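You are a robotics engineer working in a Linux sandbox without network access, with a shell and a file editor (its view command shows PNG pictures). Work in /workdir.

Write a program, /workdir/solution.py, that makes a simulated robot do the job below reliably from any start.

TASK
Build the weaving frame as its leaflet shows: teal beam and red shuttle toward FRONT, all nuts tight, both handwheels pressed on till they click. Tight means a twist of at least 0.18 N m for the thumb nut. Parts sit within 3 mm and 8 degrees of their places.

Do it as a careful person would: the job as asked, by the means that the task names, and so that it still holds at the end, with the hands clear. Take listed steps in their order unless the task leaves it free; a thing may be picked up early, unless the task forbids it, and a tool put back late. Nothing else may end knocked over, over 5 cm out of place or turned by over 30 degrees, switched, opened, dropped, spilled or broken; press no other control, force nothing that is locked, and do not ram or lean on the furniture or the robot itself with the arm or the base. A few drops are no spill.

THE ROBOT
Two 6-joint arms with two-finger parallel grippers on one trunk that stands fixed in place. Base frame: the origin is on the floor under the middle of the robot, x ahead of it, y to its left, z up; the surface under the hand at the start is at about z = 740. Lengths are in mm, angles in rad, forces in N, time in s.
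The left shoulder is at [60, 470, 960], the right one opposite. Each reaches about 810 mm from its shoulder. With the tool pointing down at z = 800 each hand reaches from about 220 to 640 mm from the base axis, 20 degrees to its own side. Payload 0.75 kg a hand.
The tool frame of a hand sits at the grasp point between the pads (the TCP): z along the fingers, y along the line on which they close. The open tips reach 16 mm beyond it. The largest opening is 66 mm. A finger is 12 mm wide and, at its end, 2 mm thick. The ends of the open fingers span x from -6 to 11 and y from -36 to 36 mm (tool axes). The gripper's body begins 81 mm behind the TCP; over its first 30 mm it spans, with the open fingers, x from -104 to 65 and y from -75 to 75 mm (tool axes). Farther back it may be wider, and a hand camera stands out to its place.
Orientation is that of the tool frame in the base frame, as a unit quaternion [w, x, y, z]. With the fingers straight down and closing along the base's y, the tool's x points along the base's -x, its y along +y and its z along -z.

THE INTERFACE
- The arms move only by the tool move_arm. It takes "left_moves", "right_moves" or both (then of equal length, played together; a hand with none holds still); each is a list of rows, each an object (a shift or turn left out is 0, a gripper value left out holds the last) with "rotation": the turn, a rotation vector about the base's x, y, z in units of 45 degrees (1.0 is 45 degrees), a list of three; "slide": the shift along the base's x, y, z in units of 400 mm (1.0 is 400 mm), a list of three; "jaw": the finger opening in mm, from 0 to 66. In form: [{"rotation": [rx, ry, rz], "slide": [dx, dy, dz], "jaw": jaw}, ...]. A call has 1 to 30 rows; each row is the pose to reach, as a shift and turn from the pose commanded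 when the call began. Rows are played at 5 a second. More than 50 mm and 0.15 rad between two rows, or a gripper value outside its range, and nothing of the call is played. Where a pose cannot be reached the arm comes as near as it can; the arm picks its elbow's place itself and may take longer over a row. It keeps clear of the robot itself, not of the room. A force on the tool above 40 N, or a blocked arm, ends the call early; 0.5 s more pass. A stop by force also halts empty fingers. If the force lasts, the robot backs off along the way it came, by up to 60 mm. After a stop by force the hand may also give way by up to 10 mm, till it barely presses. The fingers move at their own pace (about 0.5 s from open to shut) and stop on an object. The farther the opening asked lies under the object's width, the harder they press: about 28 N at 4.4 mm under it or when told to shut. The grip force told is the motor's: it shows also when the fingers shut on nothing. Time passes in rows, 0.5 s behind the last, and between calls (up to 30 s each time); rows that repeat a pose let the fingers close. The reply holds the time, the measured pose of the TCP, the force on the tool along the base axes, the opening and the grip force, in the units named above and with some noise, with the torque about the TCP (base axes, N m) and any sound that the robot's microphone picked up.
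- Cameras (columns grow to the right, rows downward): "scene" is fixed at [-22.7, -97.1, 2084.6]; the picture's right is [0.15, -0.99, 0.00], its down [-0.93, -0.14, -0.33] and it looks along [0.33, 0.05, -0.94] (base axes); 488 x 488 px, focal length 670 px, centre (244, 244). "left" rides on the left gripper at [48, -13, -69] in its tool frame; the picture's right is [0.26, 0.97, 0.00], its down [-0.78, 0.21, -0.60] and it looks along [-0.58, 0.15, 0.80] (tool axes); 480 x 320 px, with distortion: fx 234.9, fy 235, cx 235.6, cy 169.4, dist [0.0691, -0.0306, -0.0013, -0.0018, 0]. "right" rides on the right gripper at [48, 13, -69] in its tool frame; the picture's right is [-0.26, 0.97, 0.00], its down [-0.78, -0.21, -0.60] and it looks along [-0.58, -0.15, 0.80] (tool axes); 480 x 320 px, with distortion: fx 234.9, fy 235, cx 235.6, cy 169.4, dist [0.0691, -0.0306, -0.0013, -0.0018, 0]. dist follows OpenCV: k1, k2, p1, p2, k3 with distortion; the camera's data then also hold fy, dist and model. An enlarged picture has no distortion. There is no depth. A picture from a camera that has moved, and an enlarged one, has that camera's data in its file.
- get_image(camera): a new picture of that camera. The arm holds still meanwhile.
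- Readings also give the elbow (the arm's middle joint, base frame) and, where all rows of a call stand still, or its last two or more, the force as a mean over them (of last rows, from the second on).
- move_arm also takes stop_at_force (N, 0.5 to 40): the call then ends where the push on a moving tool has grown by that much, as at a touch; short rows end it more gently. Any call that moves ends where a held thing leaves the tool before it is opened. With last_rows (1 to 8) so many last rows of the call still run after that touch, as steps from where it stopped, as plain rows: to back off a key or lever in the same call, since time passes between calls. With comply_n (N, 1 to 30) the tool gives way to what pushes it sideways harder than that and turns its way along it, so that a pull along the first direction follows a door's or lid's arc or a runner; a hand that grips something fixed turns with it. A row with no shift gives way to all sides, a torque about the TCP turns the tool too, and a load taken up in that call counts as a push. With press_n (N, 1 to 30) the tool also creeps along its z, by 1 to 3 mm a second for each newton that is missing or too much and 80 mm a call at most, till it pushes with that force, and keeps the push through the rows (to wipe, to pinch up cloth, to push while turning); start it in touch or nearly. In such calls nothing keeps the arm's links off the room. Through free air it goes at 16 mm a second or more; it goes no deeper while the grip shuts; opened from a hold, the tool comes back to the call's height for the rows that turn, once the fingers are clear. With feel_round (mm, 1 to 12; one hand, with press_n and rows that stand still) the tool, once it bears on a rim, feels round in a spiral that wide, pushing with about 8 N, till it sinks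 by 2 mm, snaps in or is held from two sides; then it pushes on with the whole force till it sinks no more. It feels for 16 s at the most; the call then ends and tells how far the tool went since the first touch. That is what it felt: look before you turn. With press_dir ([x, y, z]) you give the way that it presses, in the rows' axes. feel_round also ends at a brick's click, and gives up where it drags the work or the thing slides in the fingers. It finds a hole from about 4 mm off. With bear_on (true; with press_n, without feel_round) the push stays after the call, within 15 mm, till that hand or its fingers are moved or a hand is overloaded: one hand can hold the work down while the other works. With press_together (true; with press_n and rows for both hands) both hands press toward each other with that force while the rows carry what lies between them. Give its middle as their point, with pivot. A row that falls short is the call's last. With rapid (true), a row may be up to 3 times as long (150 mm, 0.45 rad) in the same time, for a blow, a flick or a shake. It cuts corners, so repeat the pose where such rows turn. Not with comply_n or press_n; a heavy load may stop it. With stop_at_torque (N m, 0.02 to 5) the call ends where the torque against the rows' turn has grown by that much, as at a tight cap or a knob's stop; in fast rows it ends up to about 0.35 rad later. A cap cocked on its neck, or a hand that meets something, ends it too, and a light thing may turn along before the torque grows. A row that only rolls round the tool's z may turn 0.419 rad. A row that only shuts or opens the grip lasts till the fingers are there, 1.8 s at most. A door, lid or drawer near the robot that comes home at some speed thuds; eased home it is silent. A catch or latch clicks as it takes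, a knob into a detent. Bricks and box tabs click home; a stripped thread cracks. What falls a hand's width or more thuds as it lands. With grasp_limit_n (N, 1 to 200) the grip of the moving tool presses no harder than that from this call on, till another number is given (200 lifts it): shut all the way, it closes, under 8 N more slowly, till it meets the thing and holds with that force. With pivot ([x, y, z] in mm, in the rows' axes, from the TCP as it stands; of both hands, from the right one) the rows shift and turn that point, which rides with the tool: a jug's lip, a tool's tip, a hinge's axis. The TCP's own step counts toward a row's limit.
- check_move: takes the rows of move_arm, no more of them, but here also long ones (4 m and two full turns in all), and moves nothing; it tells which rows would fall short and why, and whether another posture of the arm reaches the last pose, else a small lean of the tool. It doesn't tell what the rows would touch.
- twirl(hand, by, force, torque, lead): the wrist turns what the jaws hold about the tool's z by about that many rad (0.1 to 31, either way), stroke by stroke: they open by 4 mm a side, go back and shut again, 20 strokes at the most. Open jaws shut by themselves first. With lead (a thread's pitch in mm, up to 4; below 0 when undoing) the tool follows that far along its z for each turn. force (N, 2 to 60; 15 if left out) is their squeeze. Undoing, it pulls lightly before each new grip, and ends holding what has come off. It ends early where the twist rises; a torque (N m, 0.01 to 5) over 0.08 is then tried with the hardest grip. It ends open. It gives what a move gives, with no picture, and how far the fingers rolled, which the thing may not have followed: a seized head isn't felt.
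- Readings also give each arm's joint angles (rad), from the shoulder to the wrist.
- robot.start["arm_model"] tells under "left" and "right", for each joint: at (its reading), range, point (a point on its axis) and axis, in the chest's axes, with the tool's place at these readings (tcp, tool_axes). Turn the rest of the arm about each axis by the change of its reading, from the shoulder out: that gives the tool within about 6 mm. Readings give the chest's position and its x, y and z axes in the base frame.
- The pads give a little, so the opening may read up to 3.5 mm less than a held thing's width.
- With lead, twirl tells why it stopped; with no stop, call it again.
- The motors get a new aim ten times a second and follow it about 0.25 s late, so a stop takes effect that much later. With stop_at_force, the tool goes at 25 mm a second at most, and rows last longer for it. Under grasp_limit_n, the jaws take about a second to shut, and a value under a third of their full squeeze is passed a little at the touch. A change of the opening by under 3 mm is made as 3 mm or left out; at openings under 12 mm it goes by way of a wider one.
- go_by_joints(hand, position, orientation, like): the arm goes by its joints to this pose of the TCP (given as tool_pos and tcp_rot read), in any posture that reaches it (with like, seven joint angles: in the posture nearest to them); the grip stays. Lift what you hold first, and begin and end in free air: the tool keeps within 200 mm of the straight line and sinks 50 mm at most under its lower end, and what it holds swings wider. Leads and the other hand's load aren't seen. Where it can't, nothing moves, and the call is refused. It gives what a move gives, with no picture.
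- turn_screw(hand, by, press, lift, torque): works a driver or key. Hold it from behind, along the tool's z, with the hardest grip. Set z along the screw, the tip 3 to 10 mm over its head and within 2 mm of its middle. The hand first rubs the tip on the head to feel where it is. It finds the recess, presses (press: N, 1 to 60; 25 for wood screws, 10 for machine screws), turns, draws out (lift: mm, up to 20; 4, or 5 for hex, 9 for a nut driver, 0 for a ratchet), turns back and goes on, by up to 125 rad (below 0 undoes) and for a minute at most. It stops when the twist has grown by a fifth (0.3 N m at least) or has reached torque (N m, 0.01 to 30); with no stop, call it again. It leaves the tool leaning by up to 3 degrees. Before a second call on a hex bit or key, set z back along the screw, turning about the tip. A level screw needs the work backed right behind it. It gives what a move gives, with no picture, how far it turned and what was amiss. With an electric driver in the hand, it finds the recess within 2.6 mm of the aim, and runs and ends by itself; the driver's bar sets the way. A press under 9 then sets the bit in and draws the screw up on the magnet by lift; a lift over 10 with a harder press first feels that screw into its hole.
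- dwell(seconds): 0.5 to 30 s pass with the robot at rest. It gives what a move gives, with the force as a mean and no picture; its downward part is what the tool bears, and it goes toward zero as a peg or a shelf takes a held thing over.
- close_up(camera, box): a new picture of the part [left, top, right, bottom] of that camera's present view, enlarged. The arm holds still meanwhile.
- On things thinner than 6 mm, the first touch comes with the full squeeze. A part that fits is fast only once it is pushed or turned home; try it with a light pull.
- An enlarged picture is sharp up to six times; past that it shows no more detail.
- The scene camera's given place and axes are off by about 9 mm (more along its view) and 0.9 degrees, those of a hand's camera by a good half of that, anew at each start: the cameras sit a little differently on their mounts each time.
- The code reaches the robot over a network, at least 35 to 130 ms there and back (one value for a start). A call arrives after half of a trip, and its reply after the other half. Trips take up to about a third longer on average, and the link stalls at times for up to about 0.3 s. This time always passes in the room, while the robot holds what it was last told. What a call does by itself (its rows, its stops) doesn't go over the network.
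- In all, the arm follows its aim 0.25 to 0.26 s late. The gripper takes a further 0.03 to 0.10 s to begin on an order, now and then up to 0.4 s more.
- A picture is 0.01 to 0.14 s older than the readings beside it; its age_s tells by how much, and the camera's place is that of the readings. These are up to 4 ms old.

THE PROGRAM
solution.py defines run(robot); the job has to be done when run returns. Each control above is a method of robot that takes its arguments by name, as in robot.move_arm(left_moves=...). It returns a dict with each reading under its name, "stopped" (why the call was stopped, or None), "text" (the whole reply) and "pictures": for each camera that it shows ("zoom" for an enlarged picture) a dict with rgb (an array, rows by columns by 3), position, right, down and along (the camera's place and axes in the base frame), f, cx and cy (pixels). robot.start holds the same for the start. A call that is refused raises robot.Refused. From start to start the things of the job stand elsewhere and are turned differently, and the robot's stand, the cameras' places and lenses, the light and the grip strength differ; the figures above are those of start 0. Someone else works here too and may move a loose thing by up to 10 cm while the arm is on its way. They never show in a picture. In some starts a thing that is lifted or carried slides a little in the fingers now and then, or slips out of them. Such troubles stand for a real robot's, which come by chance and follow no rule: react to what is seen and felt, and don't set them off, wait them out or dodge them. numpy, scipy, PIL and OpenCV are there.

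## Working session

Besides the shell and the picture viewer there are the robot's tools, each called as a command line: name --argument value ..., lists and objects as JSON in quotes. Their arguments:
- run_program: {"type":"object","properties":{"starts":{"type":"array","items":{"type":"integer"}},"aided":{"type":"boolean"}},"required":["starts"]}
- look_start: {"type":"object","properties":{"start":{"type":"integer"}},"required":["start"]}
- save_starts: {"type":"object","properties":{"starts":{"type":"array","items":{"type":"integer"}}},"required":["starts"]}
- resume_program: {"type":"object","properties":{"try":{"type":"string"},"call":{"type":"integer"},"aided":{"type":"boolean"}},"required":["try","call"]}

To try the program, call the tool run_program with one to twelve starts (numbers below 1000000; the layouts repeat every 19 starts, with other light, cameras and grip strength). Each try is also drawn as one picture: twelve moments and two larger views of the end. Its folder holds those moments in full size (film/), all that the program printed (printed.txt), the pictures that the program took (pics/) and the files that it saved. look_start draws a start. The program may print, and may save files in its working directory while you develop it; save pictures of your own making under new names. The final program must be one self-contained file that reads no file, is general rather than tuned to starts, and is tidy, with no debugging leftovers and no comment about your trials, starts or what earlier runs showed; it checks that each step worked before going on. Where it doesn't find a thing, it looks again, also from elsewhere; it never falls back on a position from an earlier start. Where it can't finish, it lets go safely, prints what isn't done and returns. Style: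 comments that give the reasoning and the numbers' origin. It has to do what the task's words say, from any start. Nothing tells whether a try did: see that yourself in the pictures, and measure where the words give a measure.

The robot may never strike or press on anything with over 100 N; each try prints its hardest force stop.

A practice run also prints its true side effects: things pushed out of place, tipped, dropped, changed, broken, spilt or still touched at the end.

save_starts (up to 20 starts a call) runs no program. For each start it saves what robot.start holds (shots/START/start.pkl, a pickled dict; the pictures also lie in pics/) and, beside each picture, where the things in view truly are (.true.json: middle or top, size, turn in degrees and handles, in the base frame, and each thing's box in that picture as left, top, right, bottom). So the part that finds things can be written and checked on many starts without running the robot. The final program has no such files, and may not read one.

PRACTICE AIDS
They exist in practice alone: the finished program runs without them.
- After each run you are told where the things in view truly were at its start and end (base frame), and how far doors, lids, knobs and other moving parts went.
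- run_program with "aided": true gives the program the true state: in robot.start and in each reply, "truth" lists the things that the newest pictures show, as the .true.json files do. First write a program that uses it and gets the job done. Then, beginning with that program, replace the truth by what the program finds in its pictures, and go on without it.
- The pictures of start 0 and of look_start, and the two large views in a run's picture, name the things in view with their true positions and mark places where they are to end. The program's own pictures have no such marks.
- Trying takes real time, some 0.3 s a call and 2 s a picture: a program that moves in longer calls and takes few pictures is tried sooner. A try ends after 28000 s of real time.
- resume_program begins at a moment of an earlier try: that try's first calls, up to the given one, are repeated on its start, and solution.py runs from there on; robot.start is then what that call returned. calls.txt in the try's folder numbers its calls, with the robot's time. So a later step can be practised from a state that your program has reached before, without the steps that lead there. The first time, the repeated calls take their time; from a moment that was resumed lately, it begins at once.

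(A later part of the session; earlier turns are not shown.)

```bash
cd /workdir && cat src/d_edges.py
```

```text
# ======================================================================================
# Measuring in pictures: the edges that the shapes predict are looked for across
# themselves, and poses are shifted until both agree. Poses are in the mat's frame.
# ======================================================================================

UNKNOWN = -1
LOG_FLOOR = 12.0  # keeps the grain of dark pixels out of their logarithm


def chroma(rgb):
    """Two colour coordinates that shading leaves nearly unchanged."""
    v = np.log(rgb + LOG_FLOOR)
    return v @ np.array([[1, -1.5], [0, 3], [-1, -1.5]], v.dtype)


CHROMAS = chroma(PALETTE)
# How far a material's chroma may stray; the last entry is for an unknown background.
TONE_SPREAD = np.array([{"hole": 0.5, "mirror": 0.5, "brass": 0.25, "red": 0.35, "teal": 0.3,
                         "label": 0.25}.get(m, 0.16) for m in MATERIALS] + [9.0])
BRIGHTNESS = np.log(PALETTE.mean(1) + LOG_FLOOR)
TELLTALES = [MATERIALS.index(m) for m in ("hole", "label", "tongue")]


def bluish(rgb):
    """The mat is the only blue thing about."""
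    v = cv2.GaussianBlur(rgb, (0, 0), 0.8) + 4
    return (v[..., 2] > 1.12 * v[..., 0]) & (v[..., 2] > 1.04 * v[..., 1]) & (v[..., 2] > 30)


class View:
    """An undistorted picture, the camera's pose, and what rode with the robot then."""

    def __init__(self, picture, T, tint=None):
        raw = picture["rgb"].astype(np.float32)
        self.f, self.T = picture["f"], T
        self.centre = np.array([picture["cx"], picture["cy"]]) - 0.5
        self.size = np.array(raw.shape[1::-1])
        self.blue = bluish(raw)
        self.tint = np.ones(3) if tint is None else tint
        if self.blue.mean() > 0.04:
            gain = PALETTE[0] / np.median(raw[self.blue], 0)
            self.tint = gain / gain.mean()
        self.rgb = raw * self.tint.astype(np.float32)
        self.riders = []  # the hands and their loads at that moment, as (thing, pose)

    def project(self, points):
        c = (points - self.T[:3, 3]) @ self.T[:3, :3]
        return c[..., :2] / np.maximum(c[..., 2:], 1.0) * self.f + self.centre

    def depth(self, points):
        return (points - self.T[:3, 3]) @ self.T[:3, 2]

    def rays(self, pixels):
        """Rays whose length counts depth along the camera's axis."""
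        return np.c_[(pixels - self.centre) / self.f, np.ones(len(pixels))] @ self.T[:3, :3].T

    def holds(self, pixels, margin):
        return ((pixels >= margin) & (pixels <= self.size - 1 - margin)).all(-1)

    def colours(self, pixels, image=None):
        grid = pixels.reshape(len(pixels), -1, 2).astype(np.float32)
        image = self.rgb if image is None else image
        values = cv2.remap(image, grid, None, cv2.INTER_LINEAR, None, cv2.BORDER_REPLICATE)
        return values.reshape(pixels.shape[:-1] + image.shape[2:])

    def stage(self, things):
        """All that this picture may show, as (thing, pose) pairs."""
        taken = [thing for thing, _ in self.riders]
        return self.riders + [(t, t.T) for t in things if t.holder is None and t not in taken]


def cast(stage, origin, rays):
    """What each ray meets first: depth, place in the stage, material and surface normal."""
    depth = np.full(len(rays), 1e5)
    which, material = np.full((2, len(rays)), UNKNOWN)
    normal = np.zeros((len(rays), 3))
    ways = unit(rays)

    def meets(towards, radius, subset):
        far = np.linalg.norm(towards)
        return far <= radius or ways[subset] @ towards > np.sqrt(far ** 2 - radius ** 2)

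    everyone = np.arange(len(rays))
    for k, (thing, T) in enumerate(stage):
        shape = thing.shape
        near = everyone[meets(carry(T, shape.middle) - origin, shape.radius, everyone)].ravel()
        if not len(near):
            continue
        start = (origin - T[:3, 3]) @ T[:3, :3]
        for solid, centre, radius in zip(shape.solids, carry(T, shape.centres), shape.radii):
            chosen = near[meets(centre - origin, radius, near)].ravel()
            if not len(chosen):
                continue
            slope = rays[chosen] @ (T[:3, :3] @ solid.normals.T)
            slope[slope == 0] = 1e-12
            cross = (solid.offsets - solid.normals @ start) / slope
            entries = np.where(slope < 0, cross, -1e9)
            entry = entries.max(1)
            leave = np.where(slope > 0, cross, 1e9).min(1)
            hit = (entry > 1) & (entry < leave) & (entry < depth[chosen])
            rows = chosen[hit]
            depth[rows], which[rows], material[rows] = entry[hit], k, solid.material
            normal[rows] = solid.normals[entries[hit].argmax(1)] @ T[:3, :3].T
    return depth, which, material, normal


def outline(view, shape, T, spacing):
    """Points on the creases and silhouettes that face the camera, with the direction
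    across each in the picture, and the edge that each lies on."""
    sight = (view.T[:3, 3] - T[:3, 3]) @ T[:3, :3] - shape.ends.mean(1)
    facing = (np.einsum("eki,ei->ek", shape.sides, sight) > 0).sum(1)
    edges = np.flatnonzero((facing == 1) | ((facing == 2) & ~shape.round))
    ends = carry(T, shape.ends[edges])
    ahead = view.depth(ends).min(1) > 5
    edges, ends = edges[ahead], ends[ahead]
    along = np.diff(view.project(ends), axis=1)[:, 0]
    # Marks are spread evenly over all edges in a row, so that short facets get their share.
    bounds = np.r_[0, np.cumsum(np.minimum(np.linalg.norm(along, axis=1), 600))]
    marks = np.arange(spacing / 2, bounds[-1], spacing)
    k = np.searchsorted(bounds, marks) - 1
    share = ((marks - bounds[k]) / (bounds[k + 1] - bounds[k]))[:, None]
    points = ends[k, 0] * (1 - share) + ends[k, 1] * share
    return points, unit(along[k])[:, ::-1] * (1, -1), edges[k]


class Marks:
    """Points on lines of known shape, each with the places across its line where the
    picture shows such a line (found, in px) and how much they look like it (likeness)."""

    STEP = 0.5  # px between the samples of a profile

    def _peaks(self, signal, span):
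        """Keeps the signal's maxima that lie within the span, to a fraction of a step."""
        places = (np.arange(signal.shape[1]) - signal.shape[1] // 2) * self.STEP
        before, after = np.roll(signal, 1, 1), np.roll(signal, -1, 1)
        peak = (signal >= before) & (signal > after) & (np.abs(places) < span[:, None])
        peak[:, [0, -1]] = False
        bend = np.minimum(before - 2 * signal + after, -1e-6)
        self.found = places + np.clip((before - after) / bend / 2, -0.5, 0.5) * self.STEP
        self.likeness = self.likeness * peak

    def pull(self):
        """Pixels that each point moves across its edge per mm of shift in the room."""
        view = self.view
        lean = ((view.project(self.points) - view.centre) * self.across).sum(1) / view.f
        return (np.c_[self.across, -lean] * self.scale[:, None]) @ view.T[:3, :3].T

    def jacobian(self, pivot):
        pull = self.pull()
        return np.c_[pull, np.cross(self.points - pivot, pull)]

    def nearest(self, predicted, blur):
        """For each point the best edge near its predicted offset: offset and weight."""
        weight = self.likeness / (1 + ((self.found - predicted[:, None]) / blur) ** 2) ** 2
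        best = weight.argmax(1)[:, None]
        return (np.take_along_axis(v, best, 1)[:, 0] for v in (self.found, weight))


class Edges(Marks):
    """The visible edge points of one thing in one view, and how well each place across
    them looks like the expected edge."""

    def __init__(self, view, stage, thing, reach, spacing=4.0):
        own = [t for t, _ in stage].index(thing)
        self.view, self.T = view, stage[own][1]
        points, across, edge = outline(view, thing.shape, self.T, spacing)
        pixels = view.project(points)
        inside = view.holds(pixels, 4)
        points, across, pixels, edge = (v[inside] for v in (points, across, pixels, edge))
        depth, n = view.depth(points), len(points)
        # One ray tells whether the edge is hidden, and one to either side what it divides.
        rays = view.rays(np.r_[pixels - 1.5 * across, pixels + 1.5 * across, pixels])
        met, which, material, normal = cast(stage, view.T[:3, 3], rays)
        spots, normal = (rays * met[:, None]).reshape(3, n, 3), normal.reshape(3, n, 3)[:2]
        hidden = met[2 * n:] < depth - 0.6
        met, which, material = (v.reshape(3, n)[:2] for v in (met, which, material))
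        crowded = ((which != own) & (met < depth - 3 - 8 * depth / view.f)).any(0)
        bent = (normal[0] * normal[1]).sum(1) < 0.7
        stepped = np.abs(((spots[1] - spots[0]) * normal).sum(2)).min(0) > 1.5
        keep = (~hidden & ~crowded & (which == own).any(0)
                & ((material[0] != material[1]) | bent | stepped))
        self.points, self.across, self.edge = points[keep], across[keep], edge[keep]
        self.material, self.up = material[:, keep], normal[:, keep, 2]
        self.count = len(self.points)
        if self.count:
            self.scale = view.f / depth[keep]  # px per mm
            self._profile(pixels[keep], reach)

    def _profile(self, pixels, reach):
        """reach: how far to look, in mm."""
        span = np.clip(reach * self.scale, 2.5, 24)
        half = int(span.max() / self.STEP) + 1
        line = np.arange(-half - 5, half + 6) * self.STEP
        middle = pixels[:, None] + self.across[:, None] * line[None, :, None]
        along = (self.across[:, ::-1] * (1, -1))[:, None]
        rgb = sum(self.view.colours(middle + along * s) for s in (-1, 0, 1)) / 3
        slope = np.linalg.norm(rgb[:, 7:-3] - rgb[:, 3:-7], axis=2)
        level = (rgb[:, 7:-3] + rgb[:, 3:-7]).mean(2) / 2
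        strength = slope / (level + 30)
        tone = chroma(rgb)
        change = np.linalg.norm(np.diff(CHROMAS[self.material], axis=0)[0], axis=1)
        misfit = 0
        for material, found in zip(self.material, (tone[:, :-10], tone[:, 10:])):
            # Sheen and deep shade make a colour paler.
            pure = CHROMAS[material][:, None]
            share = np.clip((found * pure).sum(2) / (pure ** 2).sum(2), 0.6, 1.1)
            off = np.linalg.norm(found - share[..., None] * pure, axis=2)
            misfit = misfit + (off / (TONE_SPREAD[material] + 0.12 * change)[:, None]) ** 2
        # Light falls from above, so an upward face is brighter than an upright one.
        bright = BRIGHTNESS[self.material] + 0.5 * np.clip(self.up, 0, 1)
        rise = np.where((self.material == UNKNOWN).any(0), 0, bright[1] - bright[0])
        found_rise = np.log((rgb[:, 9:-1].mean(2) + LOG_FLOOR) / (rgb[:, 1:-9].mean(2) + LOG_FLOOR))
        wrong_way = np.maximum(-found_rise * np.sign(rise)[:, None], 0)
        misfit = misfit + (wrong_way * np.abs(rise)[:, None] / 0.06) ** 2
        self.likeness = strength ** 2 / (strength ** 2 + 0.15 ** 2) / (1 + misfit / 4) ** 2
        self._peaks(slope, span)
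        # Edges between like surfaces often fail to show, and count less.
        self.expect = np.clip(change / 0.6 + np.abs(rise), 0.15, 1.0)
        self.expect[(self.material == MATERIALS.index("mirror")).any(0)] *= 0.6


def settle(rows, prior_step, prior_doubt, reach, step=None):
    """The step that brings marks onto what the pictures show, and its covariance.
    rows: (marks, jacobian) pairs. Far edges are let go as the estimate firms up."""
    prior = np.linalg.inv(prior_doubt)
    step = np.zeros(len(prior)) if step is None else step
    for share in (0.5, 0.35, 0.25, 0.15, 0.1):
        information, push = prior.copy(), prior @ prior_step
        for marks, slopes in rows:
            blur = np.maximum(share * reach * marks.scale, 0.6)
            found, weight = marks.nearest(slopes @ step, blur[:, None])
            # Neighbouring points share their errors, so each counts as 0.7 px and 0.3 mm.
            weight = weight * marks.expect / (0.7 ** 2 + (0.3 * marks.scale) ** 2)
            information += (slopes.T * weight) @ slopes
            push += slopes.T @ (weight * found)
        step = np.linalg.solve(information, push)
    return step, np.linalg.inv(information)


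def agreement(rows, step):
    """About the share of the expected edges that the pictures show; less where only few
    are expected. Holes, the label and a cap's tongue tell which way round a part lies, and
    count extra."""
    seen, expected = np.zeros((2, 1 + len(TELLTALES)))
    for marks, slopes in rows:
        _, weight = marks.nearest(slopes @ step, np.maximum(0.6 * marks.scale, 1.3)[:, None])
        counts = marks.expect * np.array([np.ones(marks.count)] + [
            (marks.material == material).any(0) for material in TELLTALES])
        seen += counts @ np.minimum(weight / 0.4, 1)
        expected += counts.sum(1)
    extra = (seen[1:] - expected[1:] / 2) / (expected[1:] + 3)
    return seen[0] / (expected[0] + 5) + 0.25 * extra.sum()


def sweep(rows, steps, blur):
    """Tries all these steps and returns the one that lays most marks on likely edges."""
    score = np.zeros(len(steps))
    for marks, slopes in rows:
        some = np.arange(0, marks.count, 1 + marks.count // 150)
        width = max(blur * np.median(marks.scale) / marks.STEP, 1.5)
        spread = cv2.dilate(marks.likeness[some].astype(np.float32), np.ones((1, int(width) | 1)))
        spread = np.pad(cv2.GaussianBlur(spread, (4 * int(width) + 1, 1), width / 2), ((0, 0), (1, 1)))
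        places = np.rint(slopes[some] @ steps.T / marks.STEP).astype(int) + spread.shape[1] // 2
        hits = np.take_along_axis(spread, np.clip(places, 0, spread.shape[1] - 1), 1)
        score += marks.expect[some] @ hits * marks.count / len(some)
    return steps[score.argmax()]


def fit(group, views, things, spread, reaches, poses=None, search=None):
    """Shifts and turns a group of things, as one, onto their edges in the views.

    spread: the covariance of the first thing's pose beforehand. search: steps to try out
    first. Returns the new poses, their covariance and the agreement."""
    poses = [thing.world for thing in group] if poses is None else poses
    start = poses[0]
    others = [[(t, T) for t, T in view.stage(things) if t not in group] for view in views]
    for round_, reach in enumerate(reaches):
        rows = []
        for view, rest in zip(views, others):
            stage = rest + list(zip(group, poses))
            for thing in group:
                edges = Edges(view, stage, thing, reach, 3.0 if reach < 3 else 5.0)
                if edges.count:
                    rows.append((edges, edges.jacobian(poses[0][:3, 3])))
        step = None
        if search is not None and round_ == 0:
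            step, reach = sweep(rows, search, 1.5), 3.0
        step, doubt = settle(rows, gap(poses[0], start), spread, reach, step)
        motion = nudge(poses[0], step) @ inverse(poses[0])
        poses = [motion @ T for T in poses]
    return poses, doubt, agreement(rows, step)
```

```bash
cd /workdir && cat src/e_locate.py src/f_room.py
```

```text
# ======================================================================================
# Where the cameras are. The mat's printed grid (10 mm, every fifth line bold) gives a hand
# camera's true pose; the fingers in its picture give its seat on the gripper.
# ======================================================================================

def camera_pose(picture):
    axes = np.array([picture["right"], picture["down"], picture["along"]], float).T
    return pose(picture["position"], Rotation.from_matrix(axes).as_matrix())


def from_above(view, z, low, high, cell, image):
    """The image as it would lie on the level z: rows count x and columns y."""
    x, y = (np.arange(a, b, cell) for a, b in zip(low, high))
    points = np.stack(np.broadcast_arrays(x[:, None], y[None, :], z), -1)
    pixels = view.project(points)
    return view.colours(pixels, image), view.holds(pixels, 1) & (view.depth(points) > 1)


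def on_level(view, pixels, z):
    rays = view.rays(pixels)
    return view.T[:3, 3] + rays * (z - view.T[2, 3]) / np.minimum(rays[:, 2:], -1e-3)


def find_mat(picture, height):
    """The mat's rough pose in the robot's frame: the rectangle that holds most blue."""
    view = View(picture, camera_pose(picture))
    cell, low, high = 5.0, np.array([50.0, -750.0]), np.array([950.0, 750.0])
    blue, _ = from_above(view, height, low, high, cell, view.blue.astype(np.float32))
    grid = np.stack(np.meshgrid(*[np.arange(-90, 91) * cell] * 2, indexing="ij"), -1)
    best = (0, None)
    for yaw in np.arange(-40, 41, 2) * DEG:
        beyond = (np.abs(grid @ turn(EZ * yaw)[:2, :2]) - MAT_HALF).max(-1)
        kernel = np.where(beyond < 0, 1 + beyond.clip(-30) / 100, -1.0 * (beyond < 30))
        score = cv2.filter2D(blue, -1, kernel.astype(np.float32), borderType=cv2.BORDER_CONSTANT)
        x, y = low + np.array(np.unravel_index(score.argmax(), score.shape)) * cell
        best = max(best, (score.max(), flat(x, y, height, yaw)), key=lambda pair: pair[0])
    return best[1] if best[0] * cell ** 2 > 0.08 * 4 * MAT_HALF.prod() else None


def open_mat(view):
    """Pixels well inside the bare mat, its pale lines included."""
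    closed = cv2.morphologyEx(view.blue.astype(np.uint8), cv2.MORPH_CLOSE, np.ones((3, 3)))
    return cv2.erode(closed, np.ones((7, 7))) > 0


def paleness(view, blur):
    return cv2.GaussianBlur(np.log(view.rgb[..., :2].sum(2) + 10), (0, 0), blur)


class GridLines(Marks):
    """The middles of the grid's cell sides that a view shows."""

    def __init__(self, view, reach):
        x, y = np.meshgrid(*[np.arange(-half, half + 1, 10.0) for half in GRID_HALF])
        nodes = np.c_[x.ravel(), y.ravel(), 0 * x.ravel()]
        along = np.repeat([EX, EY], len(nodes), 0)
        points = np.r_[nodes, nodes] + 5 * along
        pixels = view.project(points)
        keep = ((points[:, :2] <= GRID_HALF).all(1) & (view.depth(points) > 20)
                & view.holds(pixels, 4))
        keep[keep] = open_mat(view)[tuple(pixels[keep, ::-1].T.astype(int))]
        points, along, pixels = points[keep], along[keep], pixels[keep]
        tangent = view.project(points + along) - pixels
        across = unit(tangent)[:, ::-1] * (1, -1)
        apart = np.abs(((view.project(points + along[:, [1, 0, 2]]) - pixels) * across).sum(1))
        keep = apart > 0.45  # lines under 4.5 px apart run together
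        self.view, self.points, self.across = view, points[keep], across[keep]
        self.count = len(self.points)
        if not self.count:
            return
        self.scale, self.expect = view.f / view.depth(self.points), np.ones(self.count)
        line = np.arange(-20, 21)[None, :, None] * self.STEP
        middle = pixels[keep, None] + self.across[:, None] * line
        pale = paleness(view, 0.6)
        profile = np.mean([view.colours(middle + tangent[keep, None] * s, pale)
                           for s in np.linspace(-3.6, 3.6, 7)], 0)
        ridge = profile[:, 4:-4] - (profile[:, :-8] + profile[:, 8:]) / 2
        self.likeness = np.clip(ridge / 0.04, 0, 1)
        self._peaks(ridge, np.maximum(min(reach, 4.5) * apart[keep], 1.2))
        self.axis, self.weight = along[keep, 0].astype(int), ridge[:, 14:19].max(1).clip(0, 0.3)

    def slip(self):
        """The shift in whole cells that puts the boldest lines where the mat has them."""
        shift = np.zeros(3)
        for k in (0, 1):
            mine = self.axis == k
            fifth = np.rint((GRID_HALF[k] - self.points[mine, k]) / 10).astype(int) % 5
            counts = np.bincount(fifth, None, 5)
            boldness = np.bincount(fifth, self.weight[mine], 5) / np.maximum(counts, 1)
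            if counts.min() >= 4 and boldness.max() > 1.25 * boldness[0]:
                shift[k] = 10 * ((boldness.argmax() + 2) % 5 - 2)
        return shift


def trace_grid(view, spread):
    """Moves the view's camera onto the grid. Returns the pose's covariance if enough of
    the grid is seen and agrees, else None."""
    start = view.T
    for reach in (4.0, 2.5, 1.5):
        lines = GridLines(view, reach)
        if lines.count < 25:
            break
        slopes = -lines.jacobian(view.T[:3, 3])
        step, doubt = settle([(lines, slopes)], gap(view.T, start), spread, reach)
        view.T = nudge(view.T, step)
    else:
        found, weight = lines.nearest(slopes @ step, 2.0)
        clear = weight > 0.2
        miss = np.abs(found - slopes @ step) / lines.scale
        if clear.mean() > 0.6 and np.median(miss[clear]) < 0.3:
            view.T = pose(lines.slip()) @ view.T
            return doubt
    view.T = start
    return None


def guess_from_grid(view):
    """A camera pose from the grid alone, for a start that is up to 8 degrees and 25 mm
    off in height: the turn from where the two families of lines meet, the height and the
    place from their spacing and phase, up to whole bold squares."""
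    pale, inside = paleness(view, 1.0), open_mat(view)
    if inside.mean() < 0.03:
        return view.T
    xx, yy, xy = (cv2.Sobel(pale, -1, a, b) for a, b in ((2, 0), (0, 2), (1, 1)))
    ridge = np.hypot((xx - yy) / 2, xy) - (xx + yy) / 2
    a, b, c = (cv2.GaussianBlur(v * inside, (0, 0), 2.5)
               for v in (xx * xx + xy * xy, xy * (xx + yy), yy * yy + xy * xy))
    chosen = inside & (ridge > np.percentile(ridge[inside], 75))
    pixels = np.argwhere(chosen)[:, ::-1]
    angle = np.arctan2(2 * b, a - c)[chosen] / 2
    rays = view.rays(pixels)
    planes = np.cross(rays, view.rays(pixels + np.c_[-np.sin(angle), np.cos(angle)]))
    steep = unit(rays)[:, 2] < -0.4
    runs_along = (np.abs(planes[:, 1]) < np.abs(planes[:, 0])).astype(int)[steep]
    rays, weight = rays[steep], np.minimum(ridge[chosen], np.percentile(ridge[chosen], 92))[steep]
    ways = [line_direction(rays[runs_along == k], weight[runs_along == k], k) for k in (0, 1)]
    righting = Rotation.from_matrix([ways[0], ways[1], np.cross(*ways)]).as_matrix()
    rays = rays @ righting.T
    slants = [(rays[:, k] / -rays[:, 2])[runs_along != k] for k in (0, 1)]
    weights = [weight[runs_along != k] for k in (0, 1)]
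    heights = view.T[2, 3] + np.arange(-30, 30, 0.25)
    waves = [np.exp(0.2j * np.pi * heights[:, None] * s) @ w for s, w in zip(slants, weights)]
    best = np.argmax(np.abs(waves[0]) + np.abs(waves[1]))
    T = pose((0, 0, heights[best]), righting @ view.T[:3, :3])
    for k in (0, 1):
        phase = np.angle(waves[k][best]) * 5 / np.pi
        line = (heights[best] * slants[k] - phase) / 10
        on = np.abs(line - np.rint(line)) < 0.25
        fifth = np.rint(line[on]).astype(int) % 5
        boldness = np.bincount(fifth, weights[k][on] ** 2, 5) / (np.bincount(fifth, None, 5) + 1)
        place = GRID_HALF[k] - phase - 10 * boldness.argmax()
        T[k, 3] = place + 50 * np.rint((view.T[k, 3] - place) / 50)
    return T


def line_direction(rays, weight, axis):
    """The direction near that axis about which the rays bunch into the fewest planes."""
    ahead, aside, down = rays[:, axis], rays[:, 1 - axis], -rays[:, 2]
    best = np.zeros(2)
    for span, step, width in ((0.15, 0.01, 0.006), (0.012, 0.002, 0.003)):
        trials, bins = np.arange(-span, span + 1e-9, step), int(3.2 / width)
        sharpness = []
        for swing in best[0] + trials:
            angle = np.arctan2(aside - swing * ahead, down - (best[1] + trials)[:, None] * ahead)
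            slot = ((angle + 1.6) / width).astype(int) + bins * np.arange(len(trials))[:, None]
            counts = np.bincount(slot.ravel(), np.tile(weight, len(trials)), bins * len(trials))
            counts = counts.reshape(len(trials), bins)
            spikes = cv2.GaussianBlur(counts, (3, 1), 0) - cv2.blur(counts, (int(0.06 / width) | 1, 1))
            sharpness.append((spikes ** 2).sum(1))
        best = best + trials[list(np.unravel_index(np.argmax(sharpness), (len(trials),) * 2))]
    return unit(np.eye(3)[axis] + best[0] * np.eye(3)[1 - axis] - best[1] * EZ)


def count_squares(view):
    """Shifts the camera by whole bold squares till the mat ends where its blue does."""
    rim = np.array([(s * MAT_HALF[0], t * MAT_HALF[1], 0) for s, t in itertools.product(
        np.linspace(-1, 1, 41), repeat=2) if max(abs(s), abs(t)) == 1])
    outward = np.trunc(rim / np.r_[MAT_HALF, 1])
    blue = view.blue.astype(np.float32)
    spots = on_level(view, np.argwhere(open_mat(view))[::20, ::-1], 0.0)

    def merit(move):
        inner, outer = (view.project(rim + s * outward - move) for s in (-6, 6))
        seen = view.holds(inner, 1) & view.holds(outer, 1)
        ends = view.colours(inner, blue) * (1 - view.colours(outer, blue))
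        spilt = (np.abs(spots + move)[:, :2] > MAT_HALF + 6).any(1).mean()
        return ends @ seen - 300 * spilt - np.linalg.norm(move) / 25

    moves = np.array(list(itertools.product(range(-100, 101, 50), range(-100, 101, 50), [0])))
    view.T = pose(max(moves, key=merit)) @ view.T


def find_mount(side, shots):
    """The camera's pose in the tool frame, from pictures of the empty fingers at several
    openings, and how well their outlines agree. shots: (picture, opening) pairs."""
    nominal = nominal_mount(side)
    views = [View(picture, nominal) for picture, _ in shots]
    hands = [Thing("fingers", fingers_shape(opening), pose()) for _, opening in shots]

    def rows_for(reach):
        rows = []
        for view, hand in zip(views, hands):
            edges = Edges(view, [(hand, hand.T)], hand, reach)
            # Only the outlines of the fingers' straight ends are known exactly.
            edges.expect = 1.0 * ((edges.points[:, 2] > -20) & (edges.material == UNKNOWN).any(0))
            rows.append((edges, -edges.jacobian(view.T[:3, 3])))
        return rows

    # The fingers are the darkest thing in view: try all seats for the strongest contrast.
    moves = np.array(list(itertools.product(np.arange(-16, 17, 1.6), repeat=3)))
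    contrast = np.zeros(len(moves))
    for view, (edges, _) in zip(views, rows_for(1.0)):
        some = np.flatnonzero(edges.expect)[::3]
        outward = edges.across[some] * np.where(edges.material[1, some] == UNKNOWN, 1, -1)[:, None]
        pixels = view.project(edges.points[some] - moves[:, None])
        light = np.log(cv2.GaussianBlur(view.rgb.max(2), (0, 0), 1.5) + LOG_FLOOR)
        rise = view.colours(pixels + 4 * outward, light) - view.colours(pixels - 4 * outward, light)
        contrast += np.clip(rise, -0.6, 0.6).sum(1)
    mount = pose(moves[contrast.argmax()]) @ nominal
    spread = np.diag([6.0 ** 2] * 3 + [0.015 ** 2] * 3)
    for reach in (2.5, 1.5, 0.8, 0.8):
        for view in views:
            view.T = mount
        rows = rows_for(reach)
        step, _ = settle(rows, gap(mount, nominal), spread, reach)
        mount = nudge(mount, step)
    return mount, agreement(rows, step)

# ======================================================================================
# Keeping clear: a height map of all that stands about, and points that outline a hand.
# ======================================================================================

def skin(solid, spacing):
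    """Points all over a convex solid's edges and on lines between its corners."""
    corners = solid.corners
    pairs = solid.ends if len(corners) > 12 else itertools.combinations(corners, 2)
    points = np.concatenate([np.linspace(a, b, 2 + int(np.linalg.norm(b - a) / spacing))
                             for a, b in pairs])
    points = points[(points @ solid.normals.T - solid.offsets).max(1) > -0.5]
    _, first = np.unique(np.rint(points / (0.6 * spacing)), axis=0, return_index=True)
    return np.r_[corners, points[first]] if len(corners) <= 12 else points[first]


def skin_of(solids, spacing):
    return np.concatenate([skin(solid, spacing) for solid in solids])


# The gripper behind the fingers: rail and motor, an idle camera on a bracket, the camera in
# use (13 mm to either side) and the wrist, in the tool frame.
BODY = Shape([box(both(32), both(75), (-112, -81), "finger"),
              box(both(32), both(40), (-205, -112), "finger"),
              box((-116, -32), both(24), (-145, -95), "finger"),
              box((32, 67), both(32), (-95, -66), "finger")])
BODY_SKIN = skin_of(BODY.solids, 16)
FINGER_SKIN = np.r_[skin(Solid(FINGER, "finger"), 5), skin(Solid(KNUCKLE, "finger"), 10),
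                    skin(box(both(20), (4, 30), (-81, -56), "finger"), 14)]
SKINS = {name: skin_of([s for s in shape.solids if s.material != MATERIALS.index("hole")], 8)
         for name, shape in SHAPES.items() if name not in ("mat", "table")}


def finger_points(*openings):
    return np.concatenate([(FINGER_SKIN + (0, opening / 2, 0)) * (1, side, 1)
                           for opening in openings for side in (-1, 1)])


CUPBOARD = (-60.0, -470.0)  # the near corner of its tall part, with 30 mm to spare


class Heights:
    """The highest point of anything over each 1.5 mm cell, spread by a few margins."""

    CELL, LOW, SIZE = 1.5, np.array([-330.0, -540.0]), (500, 800)
    MARGINS = (0.8, 2.0, 3.5, 6.0, 12.0)

    def __init__(self, stand, placed):
        """stand: the robot's pose. placed: (shape, pose) pairs."""
        x, y = np.meshgrid(*[low + np.arange(n) * self.CELL
                             for low, n in zip(self.LOW, self.SIZE)], indexing="ij")
        # The leaflet leans back from 30 mm behind the mat; a cloth lies off its left end.
        self.top = np.where(np.abs(y) < 235, np.clip(1.35 * (x - 205), TABLE_Z, 260), TABLE_Z)
        self.top = np.maximum(self.top, np.clip(y - 430, TABLE_Z, 45)).astype(np.float32)
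        # A cupboard stands by the table's right end, and the arms' plate before its front.
        self.top[y < CUPBOARD[1]] = 60
        ahead = (x - stand[0, 3]) * stand[0, 0] + (y - stand[1, 3]) * stand[1, 0]
        self.top[(y < CUPBOARD[1]) & (x > CUPBOARD[0]) & (ahead > 335)] = 2000
        self.top[ahead < 182] = 82
        for shape, T in placed:
            for solid in shape.solids:
                self._add(carry(T, solid.corners))
        self.spread = {}

    def _add(self, corners):
        cells = (corners[:, 1::-1] - self.LOW[::-1]) / self.CELL
        low = np.maximum(np.floor(cells.min(0)).astype(int) - 1, 0)
        high = np.maximum(np.ceil(cells.max(0)).astype(int) + 2, 0)
        patch = self.top[low[1]:high[1], low[0]:high[0]]
        if patch.size:
            mask = np.zeros(patch.shape, np.uint8)
            hull = cv2.convexHull(np.rint((cells - low) * 16).astype(np.int32))
            cv2.fillConvexPoly(mask, hull, 1, cv2.LINE_8, 4)
            np.maximum(patch, corners[:, 2].max(), out=patch, where=mask > 0)

    def ceiling(self, margin):
        if margin not in self.spread:
            size = 2 * int(margin / self.CELL) + 1
            disc = cv2.getStructuringElement(cv2.MORPH_ELLIPSE, (size, size))
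            self.spread[margin] = cv2.dilate(self.top, disc) + margin / 2
        return self.spread[margin]

    def under(self, points, margin):
        cells = np.rint((points[..., :2] - self.LOW) / self.CELL).astype(int)
        return self.ceiling(margin)[cells[..., 0].clip(0, self.SIZE[0] - 1),
                                    cells[..., 1].clip(0, self.SIZE[1] - 1)]

    def clear(self, poses, points, margin):
        """Whether the points, riding with each of these poses, stay that far off."""
        clear = np.ones(len(poses), bool)
        # Every fifth point weeds out most poses at a fifth of the cost.
        for some in (points[::5], points):
            T = poses[clear]
            moved = some @ T[:, :3, :3].swapaxes(1, 2) + T[:, None, :3, 3]
            clear[clear] = (moved[..., 2] >= self.under(moved, margin)).all(1)
        return clear

    def room(self, poses, points):
        """The widest margin that the points keep at each pose; 0 where they would touch."""
        room, alive = np.zeros(len(poses)), np.arange(len(poses))
        for margin in self.MARGINS:
            alive = alive[self.clear(poses[alive], points, margin)]
            room[alive] = margin
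        return room
```

```bash
cd /workdir && cat src/g_search.py src/h_arm.py
```

```text
# ======================================================================================
# Searching the pictures for a part: its colour tells where to try, its edges decide.
# ======================================================================================

UPRIGHT, ON_SIDE, ON_OTHER_SIDE, UPSIDE_DOWN = (spin(EX, a * np.pi / 2) for a in (0, 1, -1, 2))
FLAT_DOWN = [UPRIGHT, spin(EY, np.pi / 2), spin(EY, -np.pi / 2)]
# For each kind: how many there are, the colour to look for, and the ways it can lie.
KINDS = {
    "base": (1, "board", [UPRIGHT]),
    "side": (2, "wood", [UPRIGHT, ON_SIDE]),
    "teal beam": (1, "teal", [UPRIGHT]),
    "cream beam": (1, "cream", [UPRIGHT]),
    "heddle": (1, "wood", FLAT_DOWN[:2]),
    "shuttle": (1, "red", FLAT_DOWN[:2]),
    "shed stick": (1, "walnut", FLAT_DOWN[:2]),
    "wheel": (2, "black", [UPRIGHT, ON_SIDE, ON_OTHER_SIDE]),
    "nut": (4, "brass", [UPRIGHT, UPSIDE_DOWN, ON_SIDE]),
    "cap": (4, "walnut", [UPRIGHT, ON_SIDE, ON_OTHER_SIDE, UPSIDE_DOWN]),
}
# The places that the mat's rack and cradles have for parts; they are tried first.
HOLDERS = {"shuttle": [(-75, -245, 16.7)], "shed stick": [(-28, -245, 16.6)],
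           "teal beam": [(27, -245, 22)], "cream beam": [(93, -245, 22)],
           "heddle": [(148, -245, 11.6)], "wheel": [(-134, -150, 23.4), (-134, -220, 23.4)]}
HALF_TURN = spin(EZ, np.pi)
MAT_TOP = Shape([box(both(MAT_HALF[0] - 6), both(MAT_HALF[1] - 6), (-1, 0), "mat")])


def doubt_of(across, up, tilt, yaw):
    """A pose's covariance from its spreads in mm and degrees."""
    return np.diag(np.array([across, across, up, tilt * DEG, tilt * DEG, yaw * DEG]) ** 2)


def covered(view, stage):
    """The pixels that these things take up, and a little more."""
    mask = np.zeros(view.rgb.shape[:2], np.uint8)
    for thing, T in stage:
        for solid in thing.shape.solids[thing.name in ("mat", "table"):]:
            corners = carry(T, solid.corners)
            if view.depth(corners).min() < 20:
                corners = carry(T, np.linspace(*solid.ends.swapaxes(0, 1), 30).reshape(-1, 3))
            corners = corners[view.depth(corners) >= 20]
            if len(corners):
                pixels = np.rint(view.project(corners)).astype(np.int32)
                cv2.fillConvexPoly(mask, cv2.convexHull(pixels), 1)
    return cv2.dilate(mask, np.ones((3, 3))) > 0


def looks_like(view, material):
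    """For each pixel, from 0 to 1, whether it has that material's colour."""
    k = MATERIALS.index(material)
    rgb = cv2.GaussianBlur(view.rgb, (0, 0), 0.8)
    tone, table = chroma(rgb), CHROMAS[MATERIALS.index("table")]
    off = np.linalg.norm(tone - CHROMAS[k], axis=2) / TONE_SPREAD[k]
    if material == "walnut":  # the table is as dark where it is shaded, but yellower
        off += 6 * ((tone - CHROMAS[k]) @ unit(table - CHROMAS[k]) / 0.27 - 0.15).clip(0)
    # Brightness counts against the mat's: shade takes much away, a gleam adds little.
    light = np.log(rgb.mean(2) + LOG_FLOOR) - BRIGHTNESS[k]
    if view.blue.mean() > 0.02:
        light -= np.log(np.median(rgb[view.blue].mean(1)) + LOG_FLOOR) - BRIGHTNESS[0]
    off = np.hypot(off, np.maximum(light - 0.25, -0.7 - light).clip(0) / 0.12)
    return (1 / (1 + (off / 2) ** 4) * ~view.blue).astype(np.float32)


def lay(name, T, heights):
    """The part at that place, tipped and lowered till it lies as low as it can."""
    shape = SHAPES[name]
    T, middle = T @ pose(shape.middle), shape.middle
    tips = np.arange(-27, 28, 3) * DEG if name == "cap" else [0]
    trials = np.array([nudge(T, np.r_[0, 0, 0, a, b, 0]) @ pose(-middle)
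                       for a, b in itertools.product(tips, repeat=2)])
    points = SKINS[name] @ trials[:, :3, :3].swapaxes(1, 2) + trials[:, None, :3, 3]
    lifts = (heights.under(points, 0.0) - points[..., 2]).max(1)
    tipped = np.linalg.norm(gap(trials, T)[:, 3:], axis=1)
    best = np.argmin(lifts + 4 * tipped)
    return shift(z=lifts[best]) @ trials[best]


def likely_places(name, views, things, heights, count):
    """Poses at which the part would account for colour not accounted for."""
    _, material, rests = KINDS[name]
    shape, cell = SHAPES[name], 3.0
    # The yellow cloth, off the mat's left end, would pass for brass.
    low, high = (-220.0, -400.0), (220.0, 400.0 if name == "nut" else 460.0)
    votes = []
    for view in views:
        taken = covered(view, view.stage(things))
        # Over the mat, anything that is not blue is worth a try.
        over_mat = covered(view, [(Thing("mat's top", MAT_TOP), pose())]) & ~view.blue
        vote = np.maximum(2 * looks_like(view, material) - 1, 1.4 * over_mat - 1)
        votes.append(np.dstack([vote * ~taken, ~taken]))
    coloured = np.concatenate([s.corners for s in shape.solids
                               if s.material == MATERIALS.index(material)])
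    places = []
    for rest, ground in itertools.product(rests, (4, TABLE_Z + 2) if name == "cap" else (2,)):
        corners = carry(rest, coloured - shape.middle)
        level = (corners[:, 2].max() + corners[:, 2].min()) / 2 - carry(
            rest, shape.corners - shape.middle)[:, 2].min()
        total = 0
        for view, vote in zip(views, votes):
            laid, seen = from_above(view, level + ground, low, high, cell, vote.astype(np.float32))
            total = total + laid * seen[..., None]
        evidence = (total[..., 0] / (total[..., 1] + 0.7)).astype(np.float32)
        size = int(np.abs(corners).max() * 1.5 / cell) + 5
        scores, yaws = [], np.arange(0, 180, np.clip(400 / shape.radius, 4, 15)) * DEG
        for yaw in yaws:
            inside = np.zeros((2 * size + 1,) * 2, np.uint8)
            cells = carry(spin(EZ, yaw), corners)[:, 1::-1] / cell + size
            cv2.fillConvexPoly(inside, cv2.convexHull(np.rint(cells).astype(np.int32)), 1)
            around = cv2.dilate(inside, np.ones((9, 9))) - cv2.dilate(inside, np.ones((3, 3)))
            kernel = inside / inside.sum() - 0.5 * around / around.sum()
            scores.append(cv2.filter2D(evidence, -1, kernel.astype(np.float32)))
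        best, yaw_at = np.max(scores, 0), yaws[np.argmax(scores, 0)]
        for _ in range(count):
            i, j = np.unravel_index(best.argmax(), best.shape)
            if best[i, j] < 0.3:
                break
            for half in (pose(), HALF_TURN):
                T = flat(*(low + cell * np.array([i, j])), 0, yaw_at[i, j]) @ half @ rest
                places.append(lay(name, T @ pose(-shape.middle), heights))
            cv2.circle(best, (int(j), int(i)), int(min(shape.radius, 35) / cell), -9, -1)
    return places


def best_views(thing, T, views, things, count):
    """The views that show most of a thing at that pose, the nearer the better."""
    points = carry(T, SKINS[thing.name][::1 + len(SKINS[thing.name]) // 60])
    worth = np.zeros(len(views))
    for k, view in enumerate(views):
        depth = view.depth(points)
        inside = view.holds(view.project(points), 3) & (depth > 20)
        if inside.any():
            stage = [(t, P) for t, P in view.stage(things) if t is not thing]
            met = cast(stage, view.T[:3, 3], view.rays(view.project(points[inside])))[0]
            worth[k] = (met > depth[inside] - 3).sum() / len(points) / np.median(depth[inside])
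    return [views[k] for k in np.argsort(-worth)[:count] if worth[k] > 0.25 * worth.max()]


def try_at(thing, T, views, things, rough=1.0):
    """Fits a part from a rough pose. Returns how well its edges show, and the pose."""
    views = best_views(thing, T, views, things, 4)
    if not views:
        return 0.0, T
    loose = thing.name == "cap"
    spread = doubt_of(5 * rough, 4 if loose else 1.5, 12 if loose else 1.5, 8 * rough)
    turns = np.linspace(-1, 1, 7) * rough * 8 / thing.shape.radius
    middle = carry(T, thing.shape.middle) - T[:3, 3]
    search = np.array([np.r_[(x, y, 0) - np.cross(EZ * yaw, middle), 0, 0, yaw] for x, y, yaw in
                       itertools.product(*[np.linspace(-8, 8, 9) * rough] * 2, turns)])
    (T,), _, merit = fit([thing], views, things, spread, (10 * rough, 4.0, 2.5, 1.5), [T], search)
    return merit, T


ENOUGH = 0.5  # the agreement from which a part counts as seen; wrong poses reach about 0.4


def search(missing, views, things, stand):
    """Gives poses to as many of these parts, all of one kind, as the views show."""
    name, found = missing[0].name, []
    probe = Thing(name, SHAPES[name])
    for rough in (0, 1, 2):
        known = [t for t in things if t not in missing] + found
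        if rough:
            heights = Heights(stand, [(t.shape, t.T) for t in known if t.holder is None])
            places = likely_places(name, views, known, heights, len(missing) - len(found) + rough)
        else:
            places = [pose(p) for p in HOLDERS.get(name, ())]
        tries = [try_at(probe, T, views, known, max(rough, 1)) for T in places]
        # A second go, from where the first ended, catches parts that were only half met.
        tries += [try_at(probe, T, views, known) for merit, T in tries if 0.3 < merit < 0.75]
        for merit, probe.T in sorted(tries, key=lambda pair: -pair[0]):
            free = all(np.linalg.norm(probe.middle - t.middle) > 15 for t in known + found
                       if t.name not in ("mat", "table", "base"))
            if merit > ENOUGH and free and len(found) < len(missing):
                found.append(missing[len(found)])
                found[-1].T = probe.T
                found[-1].merit = merit  #DEV
        if len(found) == len(missing):
            break
    return found

# ======================================================================================
# Moving an arm. Paths are lists of joint readings, one for each row of move_arm.
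# ======================================================================================

# Limits with room for slack and zero errors; they also keep elbow and wrist from going
# straight, where the controller loses its way.
SAFE_LOW = np.array([-1.5, -1.5, 0.45, -2.0, 0.35, -2.98])
SAFE_HIGH = np.array([2.2, 1.19, 2.9, 2.0, 2.1, 2.98])
WIDEST = 66.0
WHOLE_PICTURE = [0, 0, 480, 320]
# In some postures an arm is a millimetre or two off its calibration.
POSTURE_DOUBT = np.diag([0.8 ** 2] * 3 + [0.002 ** 2] * 3)


def slack(q):
    """A joint sags under the arm's weight and sticks till its aim is well ahead. The lead
    (aim less reading) at the middle of that band and the band's half width, as measured
    by reversing each joint in many postures."""
    return (np.array([0, -12 - 13 * q[1], -9.5, 8 * q[3], 0, 0]) / 1000,
            np.array([4.3, 9.5 + 6.5 * q[1], 8.5, 3, 2.4, 6]) / 1000)


class Trouble(Exception):
    """A step did not come out as it should; a thing may be named whose place is in doubt."""

    def __init__(self, message, suspect=None):
        super().__init__(message)
        self.suspect = suspect


class Arm:
    def __init__(self, robot, name, stand):
        self.robot, self.name = robot, name
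        self.side = 1 if name == "left" else -1
        self.model = Calibration(self.side, stand, nominal_mount(self.side))
        self.other = self.load = self.tint = None
        self.bias = pose()  # what the last picture added to the calibration, for moves near by
        self.read(robot.start)
        self.assume(0)

    def read(self, reply):
        # The robot lists a dummy third joint. Its angles come in steps of 1.5 mrad; the
        # tool's place comes in steps of 0.1 mm, and refines them.
        q = np.delete(np.array(reply[self.name + "_joint angles"], float), 2)
        rotation = Rotation.from_quat(np.roll(reply[self.name + "_tcp_rot"], -1)).as_matrix()
        T = links(self.side, q)[3]
        slopes = gap(T, links(self.side, q + 1e-5 * np.eye(6))[3]) / 1e-5
        weighted = slopes / np.repeat([0.05, 0.0006], 3) ** 2
        self.q = q + np.linalg.solve(weighted @ slopes.T + np.eye(6) / 0.0005 ** 2,
                                     weighted @ gap(T, pose(reply[self.name + "_tool_pos"], rotation)))
        self.opening = reply[self.name + "_width"]
        self.force, self.torque = (self.model.stand()[:3, :3] @ reply[self.name + key]
                                   for key in ("_ft_force", "_wrist_torque"))

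    def assume(self, edge):
        """The robot does not tell its aim; it follows from where each joint is in its band."""
        middle, half = slack(self.q)
        self.aim = self.q + middle + edge * half

    @property
    def told(self):  #DEV
        return links(self.side, self.q)[3]  #DEV

    @property
    def tool(self):
        return self.bias @ self.model.tool(self.q)

    def reaches(self, poses):
        """How far inside its limits the nearest joint stays, for each pose."""
        q = self.model.joints(poses)
        _, elbow, wrist, _ = links(self.side, q)
        forearm = carry(self.model.stand(), np.linspace(elbow[..., :3, 3], wrist[..., :3, 3], 6))
        fouls = ((forearm[..., 0] > CUPBOARD[0] - 20) & (forearm[..., 1] < CUPBOARD[1] + 20)).any(0)
        return np.minimum(q - SAFE_LOW, SAFE_HIGH - q).min(-1) - fouls * 9

    def outline(self):
        """Points on the hand and its load, in the tool frame."""
        parts = [BODY_SKIN, finger_points(self.opening)]
        if self.load is not None:
            parts.append(carry(self.load.T, SKINS[self.load.name]))
        return np.concatenate(parts)

    def riders(self, tool):
        riders = [(Thing("fingers", fingers_shape(self.opening)), tool)]
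        return riders + ([] if self.load is None else [(self.load, tool @ self.load.T)])

    def rows(self, aims, jaw=None):
        steps = gap(links(self.side, self.aim)[3], links(self.side, np.array(aims))[3])
        self.aim = aims[-1]
        grip = {} if jaw is None else {"jaw": float(np.clip(jaw, 0, WIDEST))}
        return [{"slide": list(step[:3] / 400), "rotation": list(step[3:] / (np.pi / 4)), **grip}
                for step in steps]

    def note(self, reply):
        """Takes in a reply's readings for both arms."""
        for arm in (self, self.other):
            arm.read(reply)
        if reply["stopped"]:
            self.assume(0)
        return reply

    def play(self, aims, jaw=None, **options):
        """Runs through these aims, in as many calls as it takes, unless a call is stopped."""
        for first in range(0, len(aims), 30):
            rows = self.rows(aims[first:first + 30], jaw)
            reply = self.note(self.robot.move_arm(**{self.name + "_moves": rows}, **options))
            if reply["stopped"]:
                break
        return reply

    def aims(self, path):
        """Aims for a path: each joint is led to the edge of its band, the way it is going.
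        Also returns the edges at the end."""
        middle, half = slack(self.q)
        edge, last, aims = np.clip((self.aim - self.q - middle) / half, -1, 1), self.q, []
        for q in path:
            edge, last = np.clip(edge + (q - last) / 0.003, -1, 1), q
            middle, half = slack(q)
            aims.append(q + middle + edge * half)
        return aims, edge

    def follow(self, path, jaw=None, **options):
        """Runs a path through free air."""
        aims, edge = self.aims(path)
        reply = self.play(aims, jaw, **options)
        if not reply["stopped"]:
            self.assume(edge)
        log('   follow', self.name, len(path), gap(self.tool, self.bias @ self.model.tool(path[-1])) * [1, 1, 1, 1e3, 1e3, 1e3], self.force)  #DEV
        return reply

    def paced(self, knots, pace):
        """A path through joint knots, eased at both ends. pace: mm a row at the most; a turn
        of 0.1 rad counts as 36 mm, which keeps rows within 50 mm and 0.15 rad."""
        knots = np.array([self.q] + list(knots))
        fine = np.concatenate([np.linspace(a, b, 2 + int(np.abs(b - a).max() / 0.03))[1:]
                               for a, b in zip(knots, knots[1:])])
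        fine = np.r_[[self.q], fine]
        tools = links(self.side, fine)[3]
        steps = gap(tools[:-1], tools[1:])
        lengths = np.maximum(np.linalg.norm(steps[:, :3], axis=1),
                             360 * np.linalg.norm(steps[:, 3:], axis=1)) + 1e-9
        way = np.r_[0, np.cumsum(lengths)]
        count = int(np.ceil(way[-1] / pace)) + 2 * (way[-1] > 12)
        speeds = np.minimum(np.minimum(np.arange(count) + 1, count - np.arange(count)) / 2.5, 1)
        marks = np.cumsum(speeds) / speeds.sum() * way[-1]
        return np.stack([np.interp(marks, way, column) for column in fine.T], 1)

    def straight(self, *poses):
        """Joint knots along straight lines through these tool poses."""
        knots = []
        for start, end in zip((self.tool,) + poses, poses):
            step = gap(start, end)
            shares = np.linspace(0, 1, 2 + int(max(size_of(step)) / 8))[1:]
            knots += [nudge(start, step * share) for share in shares]
        return self.model.joints(inverse(self.bias) @ np.array(knots))

    def line(self, *poses, pace=20.0, **options):
        return self.follow(self.paced(self.straight(*poses), pace), **options)

    def jog(self, change, rows=1, **options):
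        """Adds to the aim of each joint."""
        return self.play(np.linspace(self.aim, self.aim + change, rows + 1)[1:], **options)

    @property
    def rolled(self):
        """The hand's turn about its own axis, clockwise as seen from behind."""
        return -self.side * self.q[5]

    def roll(self, by, **options):
        return self.jog(-self.side * by * np.eye(6)[5], int(abs(by) / 0.4) + 1, **options)

    def ease(self):
        """Takes the aim back to where the arm is, so that it stops pushing."""
        return self.jog(self.q + slack(self.q)[0] - self.aim, 3)

    def press(self, way, force, **options):
        """Creeps in a direction till the hand pushes with that force."""
        reply = self.play([self.aim] * 12, press_n=force,
                          press_dir=list(way @ self.model.stand()[:3, :3]), **options)
        self.assume(0)
        return reply

    def home_in(self, T, within=2.5, tries=4):
        """Corrects the pose till the readings put the tool that near. Returns the miss."""
        for _ in range(tries):
            far, turned = size_of(gap(self.tool, T))
            if far < within and turned < within / 2:
                break
            self.line(T)
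        return size_of(gap(self.tool, T))[0]

    def steer(self, T, point, rise=False):
        """One fine step that brings a point of the tool frame, and the tool's turn about the
        upright, to where they are at pose T. Waist and elbow stick within 3 to 4 mm, so they
        are left alone: the shoulder sets the height, and the light wrist does the rest."""
        free, at = [1, 3, 4, 5], pose(point)
        tools = self.bias @ self.model.tool(self.q + 1e-5 * np.eye(6)[free]) @ at
        slopes = gap(self.tool @ at, tools)[:, [0, 1, 2, 5]] / 1e-5
        miss = gap(self.tool @ at, T @ at)[[0, 1, 2, 5]]
        log('   steer', gap(self.tool @ at, T @ at) * [1, 1, 1, 1e3, 1e3, 1e3], 1e3 * (self.aim - self.q), self.force)  #DEV
        miss[2] = miss[2] if rise else min(miss[2], 0)
        miss *= (0.7, 0.7, 0.8, 0.7)  # the wrist creeps on, so a full step would overshoot
        change = np.zeros(6)
        change[free] = np.linalg.solve(slopes.T, miss)
        # To reverse, the shoulder's aim has to cross its whole band first.
        middle, half = slack(self.q)
        lead, way = (self.aim - self.q - middle)[1], -np.sign(miss[2])
        if lead * way < 0:
            change[1] += 0.8 * way * half[1] - lead
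        return self.jog(change)

    def grip(self, opening, **options):
        return self.play([self.aim], jaw=opening, **options)

    def shoot(self, box=WHOLE_PICTURE):
        """An enlarged picture has no distortion, so even the whole view is taken as one."""
        return self.robot.close_up(camera=self.name, box=list(box))["pictures"]["zoom"]

    def look(self, picture=None):
        """A view from where the hand is, placed by the mat's grid where it shows. Every
        such view also improves the arm's calibration."""
        picture = self.shoot() if picture is None else picture
        # The camera's given pose is finer than the joint readings, which are rounded.
        self.q = joints_for(self.side, camera_pose(picture) @ inverse(nominal_mount(self.side)))
        view = View(picture, self.model.camera(self.q), self.tint)
        self.tint, expected = view.tint, view.T
        spread = self.model.camera_doubt(self.q)
        doubt = None
        if np.trace(spread[3:, 3:]) < 0.012 ** 2:
            doubt = trace_grid(view, 25 * spread)
        if doubt is None and np.trace(spread[3:, 3:]) > 0.006 ** 2:
            view.T = guess_from_grid(view)
            doubt = trace_grid(view, np.diag([10.0 ** 2] * 3 + [0.05 ** 2] * 3))
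            if doubt is not None and not self.model.poses:
                count_squares(view)
        miss = gap(expected, view.T)
        view.placed = doubt is not None and miss @ np.linalg.solve(spread + doubt, miss) < 120
        if view.placed:
            self.model.learn(self.q, view.T, doubt)
            expected = self.model.camera(self.q)
            share = POSTURE_DOUBT @ np.linalg.inv(POSTURE_DOUBT + doubt)
            self.bias = nudge(expected, share @ gap(expected, view.T)) @ inverse(expected)
        view.T = self.bias @ self.model.camera(self.q)
        view.riders = self.riders(self.tool) + self.other.riders(self.other.tool)
        view.riders.append((Thing("body", BODY), self.other.tool))
        log('look', self.name, view.placed, np.round(miss * [1, 1, 1, 1e3, 1e3, 1e3], 1), doubt is not None and round(float(miss @ np.linalg.solve(spread + doubt, miss))), view=view)  #DEV
        return view
```

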